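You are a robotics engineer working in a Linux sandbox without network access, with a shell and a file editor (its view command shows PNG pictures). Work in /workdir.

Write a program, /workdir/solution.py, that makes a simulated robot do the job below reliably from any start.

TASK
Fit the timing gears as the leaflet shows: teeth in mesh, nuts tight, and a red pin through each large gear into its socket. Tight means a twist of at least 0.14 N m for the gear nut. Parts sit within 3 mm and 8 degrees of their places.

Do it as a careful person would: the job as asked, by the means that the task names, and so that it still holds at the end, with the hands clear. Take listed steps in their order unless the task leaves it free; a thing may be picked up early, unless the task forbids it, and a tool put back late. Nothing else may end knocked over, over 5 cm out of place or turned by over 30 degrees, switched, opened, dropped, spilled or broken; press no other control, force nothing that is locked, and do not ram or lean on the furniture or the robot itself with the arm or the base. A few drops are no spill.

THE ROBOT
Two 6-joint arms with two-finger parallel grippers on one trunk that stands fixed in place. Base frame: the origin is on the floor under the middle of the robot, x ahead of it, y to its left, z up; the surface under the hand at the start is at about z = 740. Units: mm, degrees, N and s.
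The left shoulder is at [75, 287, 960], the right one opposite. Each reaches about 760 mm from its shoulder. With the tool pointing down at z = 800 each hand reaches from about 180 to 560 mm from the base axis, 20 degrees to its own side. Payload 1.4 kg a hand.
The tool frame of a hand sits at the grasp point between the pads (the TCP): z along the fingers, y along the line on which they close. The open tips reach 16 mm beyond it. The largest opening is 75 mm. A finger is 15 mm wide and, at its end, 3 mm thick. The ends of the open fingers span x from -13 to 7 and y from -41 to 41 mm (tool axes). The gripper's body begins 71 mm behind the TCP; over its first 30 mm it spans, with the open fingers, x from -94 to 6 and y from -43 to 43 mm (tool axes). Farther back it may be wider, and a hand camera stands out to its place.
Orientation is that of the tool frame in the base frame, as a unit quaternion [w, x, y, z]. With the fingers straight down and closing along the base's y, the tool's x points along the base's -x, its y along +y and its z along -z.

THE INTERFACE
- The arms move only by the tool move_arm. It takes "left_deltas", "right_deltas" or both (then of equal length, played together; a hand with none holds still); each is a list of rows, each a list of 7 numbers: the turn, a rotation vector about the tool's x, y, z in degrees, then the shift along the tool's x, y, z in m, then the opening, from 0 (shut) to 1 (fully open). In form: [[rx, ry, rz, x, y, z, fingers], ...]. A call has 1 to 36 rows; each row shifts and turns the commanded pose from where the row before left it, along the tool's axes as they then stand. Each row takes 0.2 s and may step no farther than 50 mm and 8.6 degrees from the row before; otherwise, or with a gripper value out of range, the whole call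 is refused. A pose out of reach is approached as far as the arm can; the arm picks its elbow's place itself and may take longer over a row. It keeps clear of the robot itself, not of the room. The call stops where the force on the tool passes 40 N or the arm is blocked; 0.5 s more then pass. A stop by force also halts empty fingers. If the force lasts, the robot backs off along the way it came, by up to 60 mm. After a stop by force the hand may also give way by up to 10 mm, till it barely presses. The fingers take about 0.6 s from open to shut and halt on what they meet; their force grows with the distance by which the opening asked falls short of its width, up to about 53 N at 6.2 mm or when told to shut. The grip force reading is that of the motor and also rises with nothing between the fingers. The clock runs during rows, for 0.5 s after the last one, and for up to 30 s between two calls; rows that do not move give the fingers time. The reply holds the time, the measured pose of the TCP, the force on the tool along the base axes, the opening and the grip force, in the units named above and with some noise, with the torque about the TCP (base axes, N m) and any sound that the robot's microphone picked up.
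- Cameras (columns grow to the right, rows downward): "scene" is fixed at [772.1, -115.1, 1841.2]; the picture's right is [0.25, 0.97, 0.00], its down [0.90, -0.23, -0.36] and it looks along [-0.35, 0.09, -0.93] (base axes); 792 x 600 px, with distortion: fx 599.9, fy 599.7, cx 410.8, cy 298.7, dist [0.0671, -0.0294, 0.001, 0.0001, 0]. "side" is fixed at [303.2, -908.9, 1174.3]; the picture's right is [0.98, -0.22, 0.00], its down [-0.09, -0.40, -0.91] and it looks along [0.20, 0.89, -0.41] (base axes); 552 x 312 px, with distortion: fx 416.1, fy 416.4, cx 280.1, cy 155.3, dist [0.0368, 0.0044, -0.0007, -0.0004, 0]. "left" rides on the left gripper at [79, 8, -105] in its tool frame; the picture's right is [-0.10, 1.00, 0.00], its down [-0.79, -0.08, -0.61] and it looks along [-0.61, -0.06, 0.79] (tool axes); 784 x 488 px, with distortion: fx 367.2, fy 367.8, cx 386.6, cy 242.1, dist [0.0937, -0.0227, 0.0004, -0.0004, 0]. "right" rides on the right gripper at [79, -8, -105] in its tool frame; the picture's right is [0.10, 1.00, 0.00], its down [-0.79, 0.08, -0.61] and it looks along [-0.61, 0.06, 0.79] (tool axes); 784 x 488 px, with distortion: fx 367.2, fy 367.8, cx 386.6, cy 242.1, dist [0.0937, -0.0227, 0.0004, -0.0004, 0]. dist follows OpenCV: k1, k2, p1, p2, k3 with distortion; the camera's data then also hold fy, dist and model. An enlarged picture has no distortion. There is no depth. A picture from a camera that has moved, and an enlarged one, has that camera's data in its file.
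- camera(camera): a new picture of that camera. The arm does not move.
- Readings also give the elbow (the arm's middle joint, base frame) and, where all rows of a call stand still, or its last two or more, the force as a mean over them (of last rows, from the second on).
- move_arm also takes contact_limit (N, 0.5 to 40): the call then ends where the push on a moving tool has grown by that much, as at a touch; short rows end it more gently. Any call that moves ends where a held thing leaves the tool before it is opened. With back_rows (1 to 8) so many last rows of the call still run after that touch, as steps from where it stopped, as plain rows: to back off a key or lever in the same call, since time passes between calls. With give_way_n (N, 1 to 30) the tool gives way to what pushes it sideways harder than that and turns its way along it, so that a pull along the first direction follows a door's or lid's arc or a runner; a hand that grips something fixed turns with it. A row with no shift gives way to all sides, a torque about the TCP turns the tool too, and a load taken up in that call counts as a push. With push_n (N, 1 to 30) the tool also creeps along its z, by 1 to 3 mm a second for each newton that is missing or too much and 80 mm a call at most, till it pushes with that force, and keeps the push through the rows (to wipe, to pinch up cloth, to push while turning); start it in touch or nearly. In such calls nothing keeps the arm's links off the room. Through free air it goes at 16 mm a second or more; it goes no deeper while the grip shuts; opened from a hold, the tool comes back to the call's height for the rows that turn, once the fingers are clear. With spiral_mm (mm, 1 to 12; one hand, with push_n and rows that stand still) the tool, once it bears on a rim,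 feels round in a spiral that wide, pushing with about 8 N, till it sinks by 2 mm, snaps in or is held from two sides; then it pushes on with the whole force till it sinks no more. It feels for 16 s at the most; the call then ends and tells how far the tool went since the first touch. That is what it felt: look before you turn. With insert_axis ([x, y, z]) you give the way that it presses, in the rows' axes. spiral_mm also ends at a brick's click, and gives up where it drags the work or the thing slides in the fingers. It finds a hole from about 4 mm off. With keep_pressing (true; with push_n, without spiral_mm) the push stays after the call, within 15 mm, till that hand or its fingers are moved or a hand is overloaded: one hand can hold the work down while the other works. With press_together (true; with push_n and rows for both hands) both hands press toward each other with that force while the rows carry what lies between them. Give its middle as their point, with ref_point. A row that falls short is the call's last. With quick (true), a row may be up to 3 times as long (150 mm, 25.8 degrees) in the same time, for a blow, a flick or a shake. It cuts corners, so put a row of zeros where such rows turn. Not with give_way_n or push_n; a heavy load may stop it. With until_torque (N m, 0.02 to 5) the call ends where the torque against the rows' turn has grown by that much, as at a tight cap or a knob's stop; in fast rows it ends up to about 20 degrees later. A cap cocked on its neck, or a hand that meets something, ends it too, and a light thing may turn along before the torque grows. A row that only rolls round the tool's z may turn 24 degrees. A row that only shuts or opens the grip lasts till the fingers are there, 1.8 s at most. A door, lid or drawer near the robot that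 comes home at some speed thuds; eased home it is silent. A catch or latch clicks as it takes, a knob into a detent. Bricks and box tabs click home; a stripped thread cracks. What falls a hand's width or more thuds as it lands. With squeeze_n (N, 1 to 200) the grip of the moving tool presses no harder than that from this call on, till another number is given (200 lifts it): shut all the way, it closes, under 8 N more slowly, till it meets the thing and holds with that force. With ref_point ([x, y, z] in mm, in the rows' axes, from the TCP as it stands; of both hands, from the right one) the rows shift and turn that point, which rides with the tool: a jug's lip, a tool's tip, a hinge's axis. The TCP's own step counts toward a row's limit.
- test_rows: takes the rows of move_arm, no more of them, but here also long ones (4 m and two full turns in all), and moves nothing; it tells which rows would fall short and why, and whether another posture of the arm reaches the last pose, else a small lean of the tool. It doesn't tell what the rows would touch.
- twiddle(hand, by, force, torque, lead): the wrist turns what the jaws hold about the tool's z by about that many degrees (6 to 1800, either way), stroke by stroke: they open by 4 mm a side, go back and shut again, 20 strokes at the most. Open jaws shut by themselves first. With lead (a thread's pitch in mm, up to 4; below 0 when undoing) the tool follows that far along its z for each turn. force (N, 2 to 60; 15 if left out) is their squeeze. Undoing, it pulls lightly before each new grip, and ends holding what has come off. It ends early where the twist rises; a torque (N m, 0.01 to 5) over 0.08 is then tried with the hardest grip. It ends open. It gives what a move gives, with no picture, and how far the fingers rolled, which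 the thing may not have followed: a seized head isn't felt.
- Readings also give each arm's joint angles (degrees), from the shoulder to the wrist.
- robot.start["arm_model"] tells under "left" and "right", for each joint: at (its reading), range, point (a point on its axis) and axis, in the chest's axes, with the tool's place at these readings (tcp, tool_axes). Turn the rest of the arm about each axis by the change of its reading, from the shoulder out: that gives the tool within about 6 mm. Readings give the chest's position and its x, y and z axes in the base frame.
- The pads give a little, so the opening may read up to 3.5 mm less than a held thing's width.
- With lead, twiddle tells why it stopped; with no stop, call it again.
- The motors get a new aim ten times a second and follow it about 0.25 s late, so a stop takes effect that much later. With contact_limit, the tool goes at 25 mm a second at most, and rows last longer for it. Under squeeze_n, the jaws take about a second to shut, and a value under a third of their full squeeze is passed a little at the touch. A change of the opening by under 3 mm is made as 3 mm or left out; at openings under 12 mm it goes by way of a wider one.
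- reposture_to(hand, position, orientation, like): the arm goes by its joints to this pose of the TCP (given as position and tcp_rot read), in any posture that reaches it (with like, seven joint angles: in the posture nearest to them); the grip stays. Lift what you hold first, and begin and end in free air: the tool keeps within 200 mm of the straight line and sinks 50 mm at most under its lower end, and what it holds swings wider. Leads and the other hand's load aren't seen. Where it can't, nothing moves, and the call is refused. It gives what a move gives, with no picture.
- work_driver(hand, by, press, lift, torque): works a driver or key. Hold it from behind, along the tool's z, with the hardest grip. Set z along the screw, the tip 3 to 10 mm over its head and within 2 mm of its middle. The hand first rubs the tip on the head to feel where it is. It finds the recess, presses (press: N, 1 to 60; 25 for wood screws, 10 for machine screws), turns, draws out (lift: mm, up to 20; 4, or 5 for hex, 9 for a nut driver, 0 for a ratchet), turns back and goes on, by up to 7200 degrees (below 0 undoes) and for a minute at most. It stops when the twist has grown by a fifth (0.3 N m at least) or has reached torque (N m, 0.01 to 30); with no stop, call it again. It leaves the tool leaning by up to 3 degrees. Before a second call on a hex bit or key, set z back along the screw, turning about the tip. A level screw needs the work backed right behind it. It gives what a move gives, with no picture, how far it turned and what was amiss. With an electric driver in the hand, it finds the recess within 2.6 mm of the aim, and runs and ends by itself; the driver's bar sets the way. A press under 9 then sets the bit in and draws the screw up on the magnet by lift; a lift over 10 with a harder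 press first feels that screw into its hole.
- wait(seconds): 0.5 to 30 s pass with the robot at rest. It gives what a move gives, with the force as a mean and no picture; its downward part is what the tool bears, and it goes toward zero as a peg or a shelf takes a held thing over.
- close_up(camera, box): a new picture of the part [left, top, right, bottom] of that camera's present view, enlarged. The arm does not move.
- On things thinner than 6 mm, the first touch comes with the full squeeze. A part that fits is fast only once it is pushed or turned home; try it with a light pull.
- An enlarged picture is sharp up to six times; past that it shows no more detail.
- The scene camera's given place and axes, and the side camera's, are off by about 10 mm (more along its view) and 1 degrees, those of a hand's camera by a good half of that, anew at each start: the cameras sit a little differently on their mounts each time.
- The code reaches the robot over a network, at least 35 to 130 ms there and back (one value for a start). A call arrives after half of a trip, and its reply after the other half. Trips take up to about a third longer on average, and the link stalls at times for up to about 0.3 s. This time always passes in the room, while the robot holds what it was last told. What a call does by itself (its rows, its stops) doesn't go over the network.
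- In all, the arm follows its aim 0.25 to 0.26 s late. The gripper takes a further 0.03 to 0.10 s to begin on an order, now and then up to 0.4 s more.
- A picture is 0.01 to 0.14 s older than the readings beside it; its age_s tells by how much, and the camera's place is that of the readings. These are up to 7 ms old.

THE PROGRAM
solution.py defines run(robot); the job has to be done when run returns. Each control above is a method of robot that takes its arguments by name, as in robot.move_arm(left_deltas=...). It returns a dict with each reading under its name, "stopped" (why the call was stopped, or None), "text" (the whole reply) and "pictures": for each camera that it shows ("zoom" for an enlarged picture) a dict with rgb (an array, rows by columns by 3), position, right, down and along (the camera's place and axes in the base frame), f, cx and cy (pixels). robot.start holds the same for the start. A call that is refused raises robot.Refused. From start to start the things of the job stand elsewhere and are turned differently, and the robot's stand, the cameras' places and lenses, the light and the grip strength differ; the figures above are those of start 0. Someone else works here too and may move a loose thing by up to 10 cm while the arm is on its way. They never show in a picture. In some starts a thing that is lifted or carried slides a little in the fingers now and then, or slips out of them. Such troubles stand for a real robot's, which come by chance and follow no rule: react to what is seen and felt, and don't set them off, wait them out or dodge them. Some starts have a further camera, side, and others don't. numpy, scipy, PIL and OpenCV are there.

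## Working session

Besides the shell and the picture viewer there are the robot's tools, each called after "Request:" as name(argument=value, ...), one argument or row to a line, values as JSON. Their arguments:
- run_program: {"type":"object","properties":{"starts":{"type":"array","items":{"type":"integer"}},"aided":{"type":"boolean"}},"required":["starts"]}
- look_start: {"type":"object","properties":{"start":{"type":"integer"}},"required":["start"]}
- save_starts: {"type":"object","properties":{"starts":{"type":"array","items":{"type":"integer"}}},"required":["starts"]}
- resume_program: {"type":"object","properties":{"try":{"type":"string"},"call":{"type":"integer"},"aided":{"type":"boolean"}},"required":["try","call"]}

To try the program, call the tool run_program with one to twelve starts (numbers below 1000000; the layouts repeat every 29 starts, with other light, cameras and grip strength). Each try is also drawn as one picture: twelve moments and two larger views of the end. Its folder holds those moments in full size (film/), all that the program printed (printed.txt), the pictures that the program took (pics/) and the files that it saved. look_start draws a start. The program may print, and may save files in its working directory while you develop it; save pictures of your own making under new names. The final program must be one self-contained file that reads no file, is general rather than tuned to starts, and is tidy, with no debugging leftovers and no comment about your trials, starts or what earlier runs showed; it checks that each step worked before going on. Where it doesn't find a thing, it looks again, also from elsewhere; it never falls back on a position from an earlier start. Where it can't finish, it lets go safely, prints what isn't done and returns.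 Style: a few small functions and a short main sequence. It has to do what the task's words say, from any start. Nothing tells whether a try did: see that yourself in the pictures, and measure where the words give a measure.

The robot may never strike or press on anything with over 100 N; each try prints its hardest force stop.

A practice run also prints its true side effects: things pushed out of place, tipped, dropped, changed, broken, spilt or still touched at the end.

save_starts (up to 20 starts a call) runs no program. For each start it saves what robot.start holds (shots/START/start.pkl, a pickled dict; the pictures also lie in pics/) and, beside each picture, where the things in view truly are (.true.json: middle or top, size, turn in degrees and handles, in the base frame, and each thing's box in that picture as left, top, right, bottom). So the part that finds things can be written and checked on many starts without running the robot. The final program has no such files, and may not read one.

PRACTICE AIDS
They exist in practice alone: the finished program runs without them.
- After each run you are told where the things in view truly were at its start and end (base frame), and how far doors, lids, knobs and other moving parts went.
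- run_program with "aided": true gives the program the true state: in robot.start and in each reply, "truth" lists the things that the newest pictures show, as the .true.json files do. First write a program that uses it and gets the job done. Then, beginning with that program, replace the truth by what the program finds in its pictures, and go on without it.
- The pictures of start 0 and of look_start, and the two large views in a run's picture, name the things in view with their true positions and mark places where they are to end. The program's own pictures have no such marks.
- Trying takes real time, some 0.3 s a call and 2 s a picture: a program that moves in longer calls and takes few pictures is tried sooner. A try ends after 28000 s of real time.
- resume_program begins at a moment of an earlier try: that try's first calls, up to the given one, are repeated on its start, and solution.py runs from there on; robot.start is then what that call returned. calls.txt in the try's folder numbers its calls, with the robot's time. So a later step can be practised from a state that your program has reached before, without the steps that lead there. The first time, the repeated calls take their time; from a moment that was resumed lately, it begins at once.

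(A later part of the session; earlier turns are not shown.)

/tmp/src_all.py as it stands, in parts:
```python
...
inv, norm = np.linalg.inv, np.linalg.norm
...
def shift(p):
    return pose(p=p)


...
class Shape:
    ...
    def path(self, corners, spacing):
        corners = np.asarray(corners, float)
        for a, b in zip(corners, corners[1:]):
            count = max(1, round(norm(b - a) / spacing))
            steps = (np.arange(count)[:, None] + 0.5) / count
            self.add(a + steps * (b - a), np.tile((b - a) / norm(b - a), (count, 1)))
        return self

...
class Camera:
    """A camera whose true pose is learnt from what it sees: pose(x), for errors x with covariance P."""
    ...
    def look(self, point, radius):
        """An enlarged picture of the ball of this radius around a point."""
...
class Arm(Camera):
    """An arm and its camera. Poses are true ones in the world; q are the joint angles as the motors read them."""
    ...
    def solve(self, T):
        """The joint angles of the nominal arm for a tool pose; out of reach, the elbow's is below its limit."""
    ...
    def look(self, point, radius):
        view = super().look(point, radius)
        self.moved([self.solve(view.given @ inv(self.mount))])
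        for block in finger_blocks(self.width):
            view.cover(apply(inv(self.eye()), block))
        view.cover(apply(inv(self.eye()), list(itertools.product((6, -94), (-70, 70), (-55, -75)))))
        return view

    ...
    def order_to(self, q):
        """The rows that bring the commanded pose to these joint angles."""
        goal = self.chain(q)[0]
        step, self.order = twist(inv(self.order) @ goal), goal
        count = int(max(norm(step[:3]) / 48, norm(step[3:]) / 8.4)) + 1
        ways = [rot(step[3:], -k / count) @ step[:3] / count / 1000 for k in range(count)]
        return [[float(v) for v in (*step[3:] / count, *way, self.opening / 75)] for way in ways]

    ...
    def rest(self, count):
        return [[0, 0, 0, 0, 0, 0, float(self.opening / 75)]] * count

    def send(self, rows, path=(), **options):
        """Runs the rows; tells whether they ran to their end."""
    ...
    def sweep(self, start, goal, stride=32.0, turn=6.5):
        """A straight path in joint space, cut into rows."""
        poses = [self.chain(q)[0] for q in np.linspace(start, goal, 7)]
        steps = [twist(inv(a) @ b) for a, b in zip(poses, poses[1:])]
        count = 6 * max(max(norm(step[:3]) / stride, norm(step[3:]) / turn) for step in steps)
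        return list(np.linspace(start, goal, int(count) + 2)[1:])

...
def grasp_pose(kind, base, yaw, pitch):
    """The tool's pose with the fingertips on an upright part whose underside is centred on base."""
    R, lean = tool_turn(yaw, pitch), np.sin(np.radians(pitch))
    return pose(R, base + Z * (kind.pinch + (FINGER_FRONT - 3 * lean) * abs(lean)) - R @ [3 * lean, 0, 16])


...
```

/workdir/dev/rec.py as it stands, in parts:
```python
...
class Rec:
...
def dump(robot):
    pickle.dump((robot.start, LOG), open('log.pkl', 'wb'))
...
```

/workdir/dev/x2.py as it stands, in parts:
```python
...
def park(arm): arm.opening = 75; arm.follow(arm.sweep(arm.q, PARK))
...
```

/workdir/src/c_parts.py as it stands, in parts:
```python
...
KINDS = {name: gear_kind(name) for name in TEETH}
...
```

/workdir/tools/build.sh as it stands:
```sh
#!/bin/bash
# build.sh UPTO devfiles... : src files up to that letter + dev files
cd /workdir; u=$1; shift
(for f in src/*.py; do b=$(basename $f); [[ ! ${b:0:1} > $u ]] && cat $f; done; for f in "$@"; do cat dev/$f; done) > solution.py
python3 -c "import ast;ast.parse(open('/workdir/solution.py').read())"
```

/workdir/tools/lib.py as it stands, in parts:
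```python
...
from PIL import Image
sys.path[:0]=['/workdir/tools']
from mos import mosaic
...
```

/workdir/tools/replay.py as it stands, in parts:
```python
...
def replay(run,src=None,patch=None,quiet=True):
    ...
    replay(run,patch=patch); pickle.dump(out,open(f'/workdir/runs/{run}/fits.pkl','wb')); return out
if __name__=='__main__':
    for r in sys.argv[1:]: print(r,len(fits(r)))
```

```bash
cd /workdir; cat > tools/servo.py <<'E'
import sys; sys.path[:0]=['/workdir/tools']
from replay import *
np.set_printoptions(suppress=True,linewidth=220,precision=2)
def trace(run):
    out=[]
    def patch(G,R):
        A=G['Arm']; f=A.send
        def g(arm,rows,path=(),**o):
            q0=arm.q.copy(); order=arm.order.copy(); d=arm.droop.copy()
            r=f(arm,rows,path,**o)
            out.append(dict(arm=arm.name,k=R.k,n=len(rows),q0=q0,q=arm.q.copy(),cmd=arm.solve(order),path=np.array(path),droop=d,load=arm.load,width=arm.width,done=r,force=arm.force,opt=o)); return r
        A.send=g
    replay(run,patch=patch); return out
if __name__=='__main__':
    for o in trace(sys.argv[1]):
        p=o['path']; last=(p[-1]-p[-2]) if len(p)>1 else (p[-1]-o['q0']) if len(p) else np.zeros(6)
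        print(o['k'],o['n'],'w%.0f'%o['width'],o['load'],'cmd-q',o['cmd']-o['q'],'last',last,'want-q',(p[-1]-o['q']) if len(p) else '', 'droop',o['droop'])
E
python3 tools/servo.py 015_start0 | head -60
```

```text
1 9 w16 -2 cmd-q [ 0.13  4.79 -7.73  3.91  0.55  0.45] last [  0.21   7.07 -14.37   9.81   1.53   7.15] want-q [-0.08  3.07 -6.5   3.19  0.3   0.08] droop [ 0.06  0.72 -1.37  0.33  0.16  0.11]
2 1 w16 0 cmd-q [ 0.09  1.74 -3.01  1.46  0.25  0.08] last [0. 0. 0. 0. 0. 0.] want-q [ 0.03  1.02 -1.64  1.13  0.09 -0.03] droop [ 0.06  0.72 -1.37  0.33  0.16  0.11]
3 3 w31 0 cmd-q [ 0.16  1.5  -2.61  1.21  0.18  0.03] last [0. 0. 0. 0. 0. 0.] want-q  droop [ 0.06  0.72 -1.37  0.33  0.16  0.11]
6 16 w31 0 cmd-q [-0.12  0.77 -2.19 -0.21 -0.31  0.15] last [ -0.23   6.58 -13.29   9.58  -1.7   -8.04] want-q [-0.03 -0.2  -0.57 -0.89 -0.16  0.28] droop [ 0.06  0.72 -1.37  0.33  0.16  0.11]
7 3 w0 0 cmd-q [-0.05  3.79 -6.07  3.29  0.31  0.11] last [0. 0. 0. 0. 0. 0.] want-q  droop [ 0.04  0.6  -1.71 -0.21  0.06  0.28]
8 17 w0 -2 cmd-q [ 0.11  4.55 -6.27  3.04 -0.05  0.46] last [  0.22   5.51 -11.11   8.29   1.63   7.57] want-q [-0.09  2.95 -4.69  2.85 -0.19 -0.08] droop [ 0.04  0.6  -1.71 -0.21  0.06  0.28]
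9 1 w0 0 cmd-q [ 0.05  0.98 -2.32  0.18  0.02  0.19] last [0. 0. 0. 0. 0. 0.] want-q [ 0.01  0.37 -0.6   0.38 -0.04 -0.1 ] droop [ 0.04  0.6  -1.71 -0.21  0.06  0.28]
10 3 w31 0 cmd-q [ 0.08  1.78 -3.2   1.31 -0.2   0.15] last [0. 0. 0. 0. 0. 0.] want-q  droop [ 0.04  0.6  -1.71 -0.21  0.06  0.28]
11 17 w31 0 cmd-q [-0.17  1.39 -4.2   0.96 -0.3  -0.15] last [ -0.22   6.23 -12.6    9.08  -1.6   -7.59] want-q [-0.06  0.54 -2.23  0.81 -0.06 -0.18] droop [ 0.04  0.6  -1.71 -0.21  0.06  0.28]
12 3 w16 0 cmd-q [-0.08  0.9  -0.82 -0.94  0.23  0.28] last [0. 0. 0. 0. 0. 0.] want-q  droop [ 0.    0.92 -3.05  0.28  0.02  0.17]
13 17 w16 -2 cmd-q [ 0.46  4.15 -5.82  2.11  0.8   0.98] last [  0.22   5.36 -10.87   8.16   1.63   7.57] want-q [ 0.3   2.22 -2.91  1.43  0.7   0.55] droop [ 0.    0.92 -3.05  0.28  0.02  0.17]
14 1 w16 0 cmd-q [-0.02  0.61 -2.26 -0.18  0.02  0.27] last [0. 0. 0. 0. 0. 0.] want-q [-0.02 -0.32  0.79 -0.46  0.    0.1 ] droop [ 0.    0.92 -3.05  0.28  0.02  0.17]
15 3 w31 0 cmd-q [ 0.03  1.39 -3.8   1.52  0.16  0.32] last [0. 0. 0. 0. 0. 0.] want-q  droop [ 0.    0.92 -3.05  0.28  0.02  0.17]
16 16 w31 0 cmd-q [-0.15  2.29 -4.59  1.48 -0.17  0.12] last [ -0.23   6.37 -12.87   9.36  -1.69  -8.01] want-q [-0.01  1.12 -1.29  0.85  0.1   0.19] droop [ 0.    0.92 -3.05  0.28  0.02  0.17]
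17 3 w16 0 cmd-q [-0.12  1.51 -2.55  0.08  0.52  0.13] last [0. 0. 0. 0. 0. 0.] want-q  droop [ 0.    1.6  -3.83  0.79  0.08  0.29]
18 17 w16 -2 cmd-q [ 0.29  3.83 -4.64  1.41  0.21  1.15] last [  0.22   5.31 -10.76   8.1    1.63   7.57] want-q [ 0.14  1.23 -0.95  0.22  0.05  0.6 ] droop [ 0.    1.6  -3.83  0.79  0.08  0.29]
19 1 w16 0 cmd-q [ 0.07  1.8  -3.85  0.95  0.06  0.31] last [0. 0. 0. 0. 0. 0.] want-q [ 0.07  0.2  -0.02  0.16 -0.03  0.02] droop [ 0.    1.6  -3.83  0.79  0.08  0.29]
20 3 w30 0 cmd-q [ 0.17  2.8  -6.06  2.86  0.14  0.37] last [0. 0. 0. 0. 0. 0.] want-q  droop [ 0.    1.6  -3.83  0.79  0.08  0.29]
23 16 w30 0 cmd-q [-0.09  2.75 -5.53  2.2  -0.02  0.05] last [ -0.23   5.79 -11.66   8.75  -1.69  -8.02] want-q [ 0.06  0.9  -1.45  1.06  0.2   0.01] droop [ 0.    1.6  -3.83  0.79  0.08  0.29]
24 3 w16 0 cmd-q [-0.19  1.79 -2.68  0.22  0.18 -0.12] last [0. 0. 0. 0. 0. 0.] want-q  droop [ 0.03  2.14 -4.7   1.43  0.2   0.29]
25 17 w16 -2 cmd-q [ 0.14  4.87 -6.09  2.46  0.12  1.13] last [ 0.22  4.93 -9.99  7.71  1.62  7.57] want-q [-0.04  1.73 -1.53  0.63 -0.16  0.58] droop [ 0.03  2.14 -4.7   1.43  0.2   0.29]
26 1 w16 0 cmd-q [ 0.18  2.31 -4.95  1.63  0.29  0.34] last [0. 0. 0. 0. 0. 0.] want-q [ 0.14  0.17 -0.25  0.2   0.09  0.04] droop [ 0.03  2.14 -4.7   1.43  0.2   0.29]
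27 3 w30 0 cmd-q [ 0.15  1.7  -3.55  0.99  0.27  0.33] last [0. 0. 0. 0. 0. 0.] want-q  droop [ 0.03  2.14 -4.7   1.43  0.2   0.29]
28 16 w30 0 cmd-q [-0.13  2.78 -5.73  1.73 -0.18  0.25] last [ -0.23   5.73 -11.53   8.68  -1.69  -8.02] want-q [-0.01  0.4  -0.78 -0.04 -0.08  0.21] droop [ 0.03  2.14 -4.7   1.43  0.2   0.29]
29 3 w16 0 cmd-q [-0.07  3.3  -6.59  2.72  0.21  0.23] last [0. 0. 0. 0. 0. 0.] want-q  droop [ 0.02  2.37 -5.17  1.4   0.16  0.42]
30 17 w16 -2 cmd-q [ 0.37  3.95 -5.61  2.05  0.81  0.99] last [ 0.22  4.89 -9.9   7.67  1.62  7.57] want-q [ 0.2   0.58 -0.58  0.25  0.57  0.31] droop [ 0.02  2.37 -5.17  1.4   0.16  0.42]
31 1 w16 0 cmd-q [ 0.17  2.02 -4.33  0.89  0.27  0.55] last [0. 0. 0. 0. 0. 0.] want-q [ 0.15 -0.36  0.84 -0.51  0.11  0.14] droop [ 0.02  2.37 -5.17  1.4   0.16  0.42]
32 3 w31 0 cmd-q [ 0.08  2.46 -5.27  2.18  0.15  0.46] last [0. 0. 0. 0. 0. 0.] want-q  droop [ 0.02  2.37 -5.17  1.4   0.16  0.42]
33 16 w31 0 cmd-q [-0.11  2.48 -5.38  2.07 -0.21  0.17] last [ -0.23   5.68 -11.44   8.64  -1.7   -8.04] want-q [ 0.01 -0.15  0.04  0.32 -0.07  0.01] droop [ 0.02  2.37 -5.17  1.4   0.16  0.42]
34 3 w16 0 cmd-q [-0.1   2.   -4.2   1.24  0.36  0.26] last [0. 0. 0. 0. 0. 0.] want-q  droop [ 0.03  2.29 -5.14  1.59  0.12  0.42]
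35 17 w16 -2 cmd-q [ 0.41  4.04 -6.04  2.73  0.93  1.15] last [ 0.22  4.85 -9.82  7.63  1.62  7.57] want-q [ 0.23  0.75 -1.03  0.73  0.73  0.48] droop [ 0.03  2.29 -5.14  1.59  0.12  0.42]
36 1 w16 0 cmd-q [ 0.31  2.5  -5.6   1.89  0.13  0.45] last [0. 0. 0. 0. 0. 0.] want-q [ 0.27  0.22 -0.46  0.29  0.01  0.03] droop [ 0.03  2.29 -5.14  1.59  0.12  0.42]
37 3 w31 0 cmd-q [ 0.09  3.11 -7.09  3.53  0.01  0.36] last [0. 0. 0. 0. 0. 0.] want-q  droop [ 0.03  2.29 -5.14  1.59  0.12  0.42]
40 16 w31 0 cmd-q [ 0.02  1.26 -3.1   0.64  0.18  0.16] last [ -0.23   5.44 -10.96   8.39  -1.7   -8.03] want-q [ 0.13 -1.28  2.29 -1.31  0.36 -0.01] droop [ 0.03  2.29 -5.14  1.59  0.12  0.42]
41 3 w0 0 cmd-q [-0.02  3.37 -5.53  3.13  0.31  0.06] last [0. 0. 0. 0. 0. 0.] want-q  droop [ 0.11  1.52 -3.77  0.81  0.33  0.41]
42 17 w0 -2 cmd-q [ 0.56  3.99 -4.67  3.36 -0.72  0.85] last [ 0.22  4.67 -9.47  7.45  1.62  7.57] want-q [ 0.3   1.47 -1.04  2.15 -1.14  0.19] droop [ 0.11  1.52 -3.77  0.81  0.33  0.41]
43 1 w0 0 cmd-q [ 0.26  2.41 -5.55  2.71  0.05  0.49] last [0. 0. 0. 0. 0. 0.] want-q [ 0.15  0.89 -1.78  1.9  -0.28  0.08] droop [ 0.11  1.52 -3.77  0.81  0.33  0.41]
44 3 w31 0 cmd-q [ 0.21  0.89 -1.51  0.64  0.14  0.28] last [0. 0. 0. 0. 0. 0.] want-q  droop [ 0.11  1.52 -3.77  0.81  0.33  0.41]
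45 17 w31 0 cmd-q [-0.04  1.97 -3.88  1.03 -0.04 -0.08] last [ -0.22   5.19 -10.44   7.99  -1.6   -7.61] want-q [-0.    0.2   0.14 -0.13 -0.07 -0.24] droop [ 0.11  1.52 -3.77  0.81  0.33  0.41]
46 3 w0 0 cmd-q [ 0.03  2.   -2.66  1.1   0.12  0.46] last [0. 0. 0. 0. 0. 0.] want-q  droop [ 0.11  1.64 -3.68  0.73  0.29  0.27]
47 17 w0 -2 cmd-q [ 0.49  4.18 -4.68  3.07 -1.24  0.62] last [ 0.22  4.64 -9.4   7.41  1.62  7.57] want-q [ 0.23  1.54 -1.14  1.93 -1.61  0.1 ] droop [ 0.11  1.64 -3.68  0.73  0.29  0.27]
48 1 w0 0 cmd-q [ 0.17  0.86 -2.15  0.48  0.07  0.3 ] last [0. 0. 0. 0. 0. 0.] want-q [ 0.06 -0.78  1.53 -0.26 -0.22  0.03] droop [ 0.11  1.64 -3.68  0.73  0.29  0.27]
49 3 w31 0 cmd-q [ 0.19  1.95 -4.39  2.36  0.04  0.2 ] last [0. 0. 0. 0. 0. 0.] want-q  droop [ 0.11  1.64 -3.68  0.73  0.29  0.27]
50 17 w31 0 cmd-q [-0.05  3.26 -5.85  2.64  0.01  0.  ] last [ -0.22   5.15 -10.35   7.95  -1.6   -7.62] want-q [-0.01  1.36 -1.92  1.55  0.02 -0.02] droop [ 0.11  1.64 -3.68  0.73  0.29  0.27]
51 3 w16 0 cmd-q [-0.09  2.49 -3.57  0.73  0.49 -0.24] last [0. 0. 0. 0. 0. 0.] want-q  droop [ 0.11  2.46 -4.83  1.66  0.3   0.26]
52 17 w16 -2 cmd-q [ 0.19  5.26 -6.29  2.81 -0.12  1.09] last [ 0.22  4.65 -9.33  7.38  1.62  7.57] want-q [-0.06  1.79 -1.6   0.75 -0.5   0.58] droop [ 0.11  2.46 -4.83  1.66  0.3   0.26]
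53 1 w16 0 cmd-q [ 0.17  2.21 -4.34  1.41  0.43  0.55] last [0. 0. 0. 0. 0. 0.] want-q [ 0.06 -0.26  0.5  -0.26  0.13  0.3 ] droop [ 0.11  2.46 -4.83  1.66  0.3   0.26]
54 3 w31 0 cmd-q [ 0.11  2.11 -3.91  1.38  0.21  0.55] last [0. 0. 0. 0. 0. 0.] want-q  droop [ 0.11  2.46 -4.83  1.66  0.3   0.26]
57 16 w31 0 cmd-q [ 0.    1.82 -3.16  0.99  0.11  0.04] last [ -0.23   5.2  -10.46   8.13  -1.69  -8.  ] want-q [ 0.04 -0.89  1.92 -1.03  0.11  0.03] droop [ 0.11  2.46 -4.83  1.66  0.3   0.26]
58 3 w16 0 cmd-q [-0.04  1.38 -2.05  0.19  0.37  0.42] last [0. 0. 0. 0. 0. 0.] want-q  droop [ 0.13  1.92 -3.68  1.05  0.37  0.27]
59 17 w16 -2 cmd-q [ 0.3   3.83 -4.52  1.98  0.71  1.24] last [ 0.22  4.5  -9.12  7.27  1.62  7.57] want-q [ 0.01  0.91 -0.98  0.53  0.26  0.71] droop [ 0.13  1.92 -3.68  1.05  0.37  0.27]
60 1 w16 0 cmd-q [ 0.15  1.9  -3.52  0.91  0.37  0.29] last [0. 0. 0. 0. 0. 0.] want-q [ 0.02 -0.03  0.16 -0.13  0.    0.02] droop [ 0.13  1.92 -3.68  1.05  0.37  0.27]
61 3 w31 0 cmd-q [ 0.07  1.88 -3.54  0.91  0.2   0.22] last [0. 0. 0. 0. 0. 0.] want-q  droop [ 0.13  1.92 -3.68  1.05  0.37  0.27]
62 16 w31 0 cmd-q [-0.02  2.31 -4.08  1.4   0.05  0.25] last [ -0.23   5.16 -10.38   8.1   -1.69  -8.01] want-q [-0.    0.13 -0.15  0.   -0.02  0.23] droop [ 0.13  1.92 -3.68  1.05  0.37  0.27]
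63 3 w16 0 cmd-q [ 0.05  2.5  -4.68  1.87  0.19  0.29] last [0. 0. 0. 0. 0. 0.] want-q  droop [ 0.13  2.   -3.77  1.05  0.36  0.41]
64 17 w16 -2 cmd-q [ 0.3   3.15 -3.69  1.36  0.95  0.81] last [ 0.22  4.47 -9.06  7.24  1.62  7.57] want-q [ 0.02  0.14 -0.06 -0.09  0.51  0.15] droop [ 0.13  2.   -3.77  1.05  0.36  0.41]
65 1 w16 0 cmd-q [ 0.18  2.2  -4.07  1.27  0.43  0.47] last [0. 0. 0. 0. 0. 0.] want-q [ 0.05  0.2  -0.3   0.22  0.08  0.06] droop [ 0.13  2.   -3.77  1.05  0.36  0.41]
66 3 w31 0 cmd-q [ 0.15  2.39 -4.52  1.85  0.38  0.47] last [0. 0. 0. 0. 0. 0.] want-q  droop [ 0.13  2.   -3.77  1.05  0.36  0.41]
67 16 w31 0 cmd-q [ 0.01  1.47 -1.88  0.55 -0.12  0.23] last [ -0.23   5.13 -10.32   8.08  -1.7   -8.03] want-q [ 0.03 -0.78  2.14 -0.85 -0.17  0.07] droop [ 0.13  2.   -3.77  1.05  0.36  0.41]
68 3 w16 0 cmd-q [ 0.03  0.79 -1.35 -0.19 -0.05  0.43] last [0. 0. 0. 0. 0. 0.] want-q  droop [ 0.15  1.54 -2.48  0.54  0.25  0.45]Exception ignored on flushing sys.stdout:
BrokenPipeError: [Errno 32] Broken pipe
```

```bash
cd /workdir; cat > dev/m2.py <<'E'
def run(robot):
    robot = Rec(robot); t0 = time.time()
    try:
        L, R = Arm(robot, 'left'), Arm(robot, 'right'); S = Camera(robot, 'scene')
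        robot.tag = 'park'; park(L); park(R)
        robot.tag = 'whole'; robot.camera(camera='scene')
        robot.tag = 'tile'
        for x in (340, 640):
            for y in (-480, -160, 160, 480): S.look(np.array([x, y, 0.]), 200)
        arm = R; rng = np.random.default_rng(1)
        T0 = grasp_pose(KINDS['nut'], np.array([480, -40, 150.]), 30, 25); q0 = arm.solve(T0)
        def raw(path, rest=0, **o):
            rows = sum((arm.order_to(q) for q in path), []) + arm.rest(rest)
            robot.tag = (tag, [q.tolist() for q in path]); arm.send(rows, path, **o)
        tag = 'come'; raw(arm.sweep(arm.q, q0))
        for k in range(6):
            d = rng.normal(size=3); d *= 12 / norm(d); q1 = arm.solve(shift(d) @ T0)
            tag = 'abrupt'; raw([q1, q1, q1, q0]); tag = 'rest'; raw([q0, q0])
            tag = 'eased'; raw([q1, q1, q1] + [q0 + (q1 - q0) * f for f in (0.5, 0.25, 0.1, 0.03, 0)]); tag = 'rest'; raw([q0, q0])
        A = lambda ys: [arm.solve(grasp_pose(KINDS['nut'], np.array([480, -40, 150.]), y, 25)) for y in ys]
        for k in range(2):
            for a, c in ((30, 90), (90, -30), (-30, 30)):
                n = int(abs(c - a) / 7.5) if k == 0 else int(abs(c - a) / 6)
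                f = np.linspace(0, 1, n + 1)[1:]; f = f if k == 0 else 1 - (1 - f) * np.minimum(1, (1 - f) * 2 + 0.2)
                tag = 'arc%d' % k; raw(A(a + (c - a) * f)); tag = 'rest'; raw(A([c, c]))
        print('real', t0, time.time() - t0)
    finally:
        dump(robot)
E
tools/build.sh g rec.py x2.py m2.py
```

```text
(no output)
```

Request:
run_program(
  starts=[0,1,2,3,4,5],
  aided=true,
)

```text
start 0: the program ran to its end; ended at 76 s after 48 calls; force stops 0; side effects: none; picture: runs/016_start0/film.png
truly, at the start (base frame, mm): idler bush middle [323.0, 100.0, 752.0], turned 169.0 degrees; idler gear middle [454.0, 524.0, 752.0], turned 163.0 degrees; gear washer middle [465.0, -166.0, 754.0], turned -90.0 degrees; crank gear middle [344.0, 425.0, 752.0], turned -1.0 degrees; gear washer middle [465.0, -222.0, 754.0], turned -90.0 degrees; cam gear middle [501.0, 278.0, 752.0], turned 61.0 degrees; gear washer middle [465.0, -278.0, 754.0], turned -90.0 degrees; pump gear middle [591.0, -187.0, 752.0], turned -115.0 degrees; gear washer middle [465.0, -334.0, 754.0], turned -90.0 degrees; timing pin middle [699.0, -402.0, 766.0], turned -101.0 degrees; timing pin middle [396.0, -121.0, 766.0], turned 157.0 degrees; gear nut middle [359.0, -167.0, 746.0], turned 82.0 degrees; gear nut middle [407.0, -268.0, 746.0], turned 20.0 degrees; gear nut middle [703.0, -186.0, 746.0], turned 102.0 degrees; gear nut middle [425.0, -386.0, 746.0], turned 141.0 degrees; timing case middle [475.0, 52.0, 771.0], turned -90.0 degrees
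truly, at the end (base frame, mm): idler bush middle [323.0, 100.0, 752.0], turned 169.0 degrees; idler gear middle [454.0, 524.0, 752.0], turned 163.0 degrees; gear washer middle [465.0, -166.0, 754.0], turned -90.0 degrees; crank gear middle [344.0, 425.0, 752.0], turned -1.0 degrees; gear washer middle [465.0, -222.0, 754.0], turned -90.0 degrees; cam gear middle [501.0, 278.0, 752.0], turned 61.0 degrees; gear washer middle [465.0, -278.0, 754.0], turned -90.0 degrees; pump gear middle [591.0, -187.0, 752.0], turned -115.0 degrees; gear washer middle [465.0, -334.0, 754.0], turned -90.0 degrees; timing pin middle [699.0, -402.0, 766.0], turned -101.0 degrees; timing pin middle [396.0, -121.0, 766.0], turned 157.0 degrees; gear nut middle [359.0, -167.0, 746.0], turned 82.0 degrees; gear nut middle [407.0, -268.0, 746.0], turned 20.0 degrees; gear nut middle [703.0, -186.0, 746.0], turned 102.0 degrees; gear nut middle [425.0, -386.0, 746.0], turned 141.0 degrees; timing case middle [475.0, 52.0, 771.0], turned -90.0 degrees
real 1798554068.9837937 48.24183440208435

start 1: the program ran to its end; ended at 75 s after 48 calls; force stops 0; side effects: none; picture: runs/016_start1/film.png
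truly, at the start (base frame, mm): idler bush middle [390.0, 215.0, 752.0], turned 129.0 degrees; idler gear middle [546.0, 249.0, 752.0], turned -124.0 degrees; gear washer middle [515.0, -216.0, 754.0], turned -90.0 degrees; crank gear middle [376.0, 67.0, 752.0], turned -105.0 degrees; gear washer middle [515.0, -272.0, 754.0], turned -90.0 degrees; cam gear middle [673.0, 274.0, 752.0], turned -165.0 degrees; gear washer middle [515.0, -328.0, 754.0], turned -90.0 degrees; pump gear middle [759.0, -464.0, 752.0], turned 6.0 degrees; gear washer middle [515.0, -382.0, 754.0], turned -92.0 degrees; timing pin middle [400.0, -354.0, 766.0], turned 104.0 degrees; timing pin middle [386.0, -314.0, 766.0], turned -95.0 degrees; gear nut middle [585.0, -216.0, 746.0], turned 136.0 degrees; gear nut middle [704.0, -321.0, 746.0], turned 122.0 degrees; gear nut middle [378.0, -180.0, 746.0], turned -144.0 degrees; gear nut middle [422.0, -453.0, 746.0], turned -163.0 degrees; timing case middle [525.0, 2.0, 771.0], turned -90.0 degrees
truly, at the end (base frame, mm): idler bush middle [390.0, 215.0, 752.0], turned 129.0 degrees; idler gear middle [546.0, 249.0, 752.0], turned -124.0 degrees; gear washer middle [515.0, -216.0, 754.0], turned -90.0 degrees; crank gear middle [376.0, 67.0, 752.0], turned -105.0 degrees; gear washer middle [515.0, -272.0, 754.0], turned -90.0 degrees; cam gear middle [673.0, 274.0, 752.0], turned -165.0 degrees; gear washer middle [515.0, -328.0, 754.0], turned -90.0 degrees; pump gear middle [759.0, -464.0, 752.0], turned 6.0 degrees; gear washer middle [515.0, -382.0, 754.0], turned -92.0 degrees; timing pin middle [400.0, -354.0, 766.0], turned 104.0 degrees; timing pin middle [386.0, -314.0, 766.0], turned -95.0 degrees; gear nut middle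 [585.0, -216.0, 746.0], turned 136.0 degrees; gear nut middle [704.0, -321.0, 746.0], turned 122.0 degrees; gear nut middle [378.0, -180.0, 746.0], turned -144.0 degrees; gear nut middle [422.0, -453.0, 746.0], turned -163.0 degrees; timing case middle [525.0, 2.0, 771.0], turned -90.0 degrees
real 1798554068.2010088 48.00552463531494

start 2: the program ran to its end; ended at 71 s after 48 calls; force stops 0; side effects: none; picture: runs/016_start2/film.png
truly, at the start (base frame, mm): idler bush middle [434.0, 249.0, 752.0], turned -17.0 degrees; idler gear middle [496.0, 170.0, 752.0], turned -13.0 degrees; gear washer middle [515.0, -316.0, 754.0], turned -90.0 degrees; crank gear middle [664.0, 114.0, 752.0], turned 150.0 degrees; gear washer middle [515.0, -372.0, 754.0], turned -90.0 degrees; cam gear middle [333.0, -166.0, 752.0], turned -116.0 degrees; gear washer middle [515.0, -428.0, 754.0], turned -90.0 degrees; pump gear middle [750.0, -401.0, 752.0], turned 20.0 degrees; gear washer middle [515.0, -484.0, 754.0], turned -90.0 degrees; timing pin middle [649.0, -565.0, 766.0], turned 54.0 degrees; timing pin middle [461.0, -315.0, 766.0], turned 168.0 degrees; gear nut middle [667.0, -63.0, 746.0], turned 50.0 degrees; gear nut middle [449.0, -461.0, 746.0], turned 138.0 degrees; gear nut middle [404.0, -338.0, 746.0], turned -120.0 degrees; gear nut middle [359.0, -321.0, 746.0], turned 100.0 degrees; timing case middle [525.0, -98.0, 771.0], turned -90.0 degrees
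truly, at the end (base frame, mm): idler bush middle [434.0, 249.0, 752.0], turned -17.0 degrees; idler gear middle [496.0, 170.0, 752.0], turned -13.0 degrees; gear washer middle [515.0, -316.0, 754.0], turned -90.0 degrees; crank gear middle [664.0, 114.0, 752.0], turned 150.0 degrees; gear washer middle [515.0, -372.0, 754.0], turned -90.0 degrees; cam gear middle [333.0, -166.0, 752.0], turned -116.0 degrees; gear washer middle [515.0, -428.0, 754.0], turned -90.0 degrees; pump gear middle [750.0, -401.0, 752.0], turned 20.0 degrees; gear washer middle [515.0, -484.0, 754.0], turned -90.0 degrees; timing pin middle [649.0, -565.0, 766.0], turned 54.0 degrees; timing pin middle [461.0, -315.0, 766.0], turned 168.0 degrees; gear nut middle [667.0, -63.0, 746.0], turned 50.0 degrees; gear nut middle [449.0, -461.0, 746.0], turned 138.0 degrees; gear nut middle [404.0, -338.0, 746.0], turned -120.0 degrees; gear nut middle [359.0, -321.0, 746.0], turned 100.0 degrees; timing case middle [525.0, -98.0, 771.0], turned -90.0 degrees
real 1798554069.2645383 45.226088762283325

start 3: the program ran to its end; ended at 76 s after 48 calls; force stops 0; side effects: none; picture: runs/016_start3/film.png
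truly, at the start (base frame, mm): idler bush middle [319.0, 77.0, 752.0], turned 133.0 degrees; idler gear middle [569.0, 343.0, 752.0], turned 172.0 degrees; gear washer middle [415.0, -316.0, 754.0], turned -90.0 degrees; crank gear middle [341.0, 273.0, 752.0], turned 162.0 degrees; gear washer middle [415.0, -372.0, 754.0], turned -90.0 degrees; cam gear middle [485.0, 131.0, 752.0], turned -7.0 degrees; gear washer middle [415.0, -428.0, 754.0], turned -90.0 degrees; pump gear middle [571.0, -358.0, 752.0], turned 180.0 degrees; gear washer middle [415.0, -484.0, 754.0], turned -90.0 degrees; timing pin middle [569.0, -170.0, 766.0], turned -127.0 degrees; timing pin middle [698.0, -426.0, 766.0], turned -27.0 degrees; gear nut middle [334.0, -459.0, 746.0], turned -52.0 degrees; gear nut middle [324.0, -299.0, 746.0], turned -152.0 degrees; gear nut middle [277.0, -516.0, 746.0], turned 179.0 degrees; gear nut middle [486.0, -277.0, 746.0], turned -60.0 degrees; timing case middle [425.0, -98.0, 771.0], turned -90.0 degrees
truly, at the end (base frame, mm): idler bush middle [319.0, 77.0, 752.0], turned 133.0 degrees; idler gear middle [569.0, 343.0, 752.0], turned 172.0 degrees; gear washer middle [415.0, -316.0, 754.0], turned -90.0 degrees; crank gear middle [341.0, 273.0, 752.0], turned 162.0 degrees; gear washer middle [415.0, -372.0, 754.0], turned -90.0 degrees; cam gear middle [485.0, 131.0, 752.0], turned -7.0 degrees; gear washer middle [415.0, -428.0, 754.0], turned -90.0 degrees; pump gear middle [571.0, -358.0, 752.0], turned 180.0 degrees; gear washer middle [415.0, -484.0, 754.0], turned -90.0 degrees; timing pin middle [569.0, -170.0, 766.0], turned -127.0 degrees; timing pin middle [698.0, -426.0, 766.0], turned -27.0 degrees; gear nut middle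 [334.0, -459.0, 746.0], turned -52.0 degrees; gear nut middle [324.0, -299.0, 746.0], turned -152.0 degrees; gear nut middle [277.0, -516.0, 746.0], turned 179.0 degrees; gear nut middle [486.0, -277.0, 746.0], turned -60.0 degrees; timing case middle [425.0, -98.0, 771.0], turned -90.0 degrees
real 1798554069.150916 48.39202880859375

start 4: the program ran to its end; ended at 72 s after 48 calls; force stops 0; side effects: none; picture: runs/016_start4/film.png
truly, at the start (base frame, mm): idler bush middle [387.0, 170.0, 752.0], turned 155.0 degrees; idler gear middle [638.0, 451.0, 752.0], turned -5.0 degrees; gear washer middle [565.0, -216.0, 754.0], turned -90.0 degrees; crank gear middle [697.0, 355.0, 752.0], turned -37.0 degrees; gear washer middle [565.0, -272.0, 754.0], turned -90.0 degrees; cam gear middle [422.0, 270.0, 752.0], turned 96.0 degrees; gear washer middle [565.0, -328.0, 754.0], turned -90.0 degrees; pump gear middle [671.0, -244.0, 752.0], turned -145.0 degrees; gear washer middle [565.0, -384.0, 754.0], turned -90.0 degrees; timing pin middle [485.0, -300.0, 766.0], turned -95.0 degrees; timing pin middle [420.0, -262.0, 766.0], turned 155.0 degrees; gear nut middle [762.0, -149.0, 746.0], turned 151.0 degrees; gear nut middle [400.0, 0.0, 746.0], turned -141.0 degrees; gear nut middle [413.0, -63.0, 746.0], turned 28.0 degrees; gear nut middle [721.0, -100.0, 746.0], turned 143.0 degrees; timing case middle [575.0, 2.0, 771.0], turned -90.0 degrees
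truly, at the end (base frame, mm): idler bush middle [387.0, 170.0, 752.0], turned 155.0 degrees; idler gear middle [638.0, 451.0, 752.0], turned -5.0 degrees; gear washer middle [565.0, -216.0, 754.0], turned -90.0 degrees; crank gear middle [697.0, 355.0, 752.0], turned -37.0 degrees; gear washer middle [565.0, -272.0, 754.0], turned -90.0 degrees; cam gear middle [422.0, 270.0, 752.0], turned 96.0 degrees; gear washer middle [565.0, -328.0, 754.0], turned -90.0 degrees; pump gear middle [671.0, -244.0, 752.0], turned -145.0 degrees; gear washer middle [565.0, -384.0, 754.0], turned -90.0 degrees; timing pin middle [485.0, -300.0, 766.0], turned -95.0 degrees; timing pin middle [420.0, -262.0, 766.0], turned 155.0 degrees; gear nut middle [762.0, -149.0, 746.0], turned 151.0 degrees; gear nut middle [400.0, 0.0, 746.0], turned -141.0 degrees; gear nut middle [413.0, -63.0, 746.0], turned 28.0 degrees; gear nut middle [721.0, -100.0, 746.0], turned 143.0 degrees; timing case middle [575.0, 2.0, 771.0], turned -90.0 degrees
real 1798554084.6856742 44.8066463470459

start 5: the program ran to its end; ended at 74 s after 48 calls; force stops 0; side effects: none; picture: runs/016_start5/film.png
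truly, at the start (base frame, mm): idler bush middle [297.0, 175.0, 752.0], turned -51.0 degrees; idler gear middle [314.0, 366.0, 752.0], turned 110.0 degrees; gear washer middle [415.0, -266.0, 754.0], turned -90.0 degrees; crank gear middle [286.0, 84.0, 752.0], turned 92.0 degrees; gear washer middle [415.0, -322.0, 754.0], turned -90.0 degrees; cam gear middle [480.0, 250.0, 752.0], turned 52.0 degrees; gear washer middle [416.0, -365.0, 753.0], turned -86.0 degrees; pump gear middle [306.0, -296.0, 752.0], turned -8.0 degrees; gear washer middle [415.0, -434.0, 754.0], turned -90.0 degrees; timing pin middle [425.0, -536.0, 766.0], turned 61.0 degrees; timing pin middle [564.0, -419.0, 766.0], turned -32.0 degrees; gear nut middle [257.0, -141.0, 746.0], turned 15.0 degrees; gear nut middle [263.0, -428.0, 746.0], turned 35.0 degrees; gear nut middle [373.0, -456.0, 746.0], turned 180.0 degrees; gear nut middle [679.0, -340.0, 746.0], turned 137.0 degrees; timing case middle [425.0, -48.0, 771.0], turned -90.0 degrees
truly, at the end (base frame, mm): idler bush middle [297.0, 175.0, 752.0], turned -51.0 degrees; idler gear middle [314.0, 366.0, 752.0], turned 110.0 degrees; gear washer middle [415.0, -266.0, 754.0], turned -90.0 degrees; crank gear middle [286.0, 84.0, 752.0], turned 92.0 degrees; gear washer middle [415.0, -322.0, 754.0], turned -90.0 degrees; cam gear middle [480.0, 250.0, 752.0], turned 52.0 degrees; gear washer middle [416.0, -365.0, 753.0], turned -86.0 degrees; pump gear middle [306.0, -296.0, 752.0], turned -8.0 degrees; gear washer middle [415.0, -434.0, 754.0], turned -90.0 degrees; timing pin middle [425.0, -536.0, 766.0], turned 61.0 degrees; timing pin middle [564.0, -419.0, 766.0], turned -32.0 degrees; gear nut middle [257.0, -141.0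, 746.0], turned 15.0 degrees; gear nut middle [263.0, -428.0, 746.0], turned 35.0 degrees; gear nut middle [373.0, -456.0, 746.0], turned 180.0 degrees; gear nut middle [679.0, -340.0, 746.0], turned 137.0 degrees; timing case middle [425.0, -48.0, 771.0], turned -90.0 degrees
real 1798554085.0351417 45.711567640304565
```

```bash
cd /workdir; ls runs; grep real runs/01[6-9]*/printed.txt runs/02*/printed.txt
```

```text
003_start0
004_start0
005_start0
006_start0
007_start0
008_start0
009_start0
010_start0
011_start0
012_start0
013_start0
014_start0
015_start0
016_start0
016_start1
016_start2
016_start3
016_start4
016_start5
runs/016_start0/printed.txt:real 1798554068.9837937 48.24183440208435
runs/016_start1/printed.txt:real 1798554068.2010088 48.00552463531494
runs/016_start2/printed.txt:real 1798554069.2645383 45.226088762283325
runs/016_start3/printed.txt:real 1798554069.150916 48.39202880859375
runs/016_start4/printed.txt:real 1798554084.6856742 44.8066463470459
runs/016_start5/printed.txt:real 1798554085.0351417 45.711567640304565grep: runs/02*/printed.txt: No such file or directory
```

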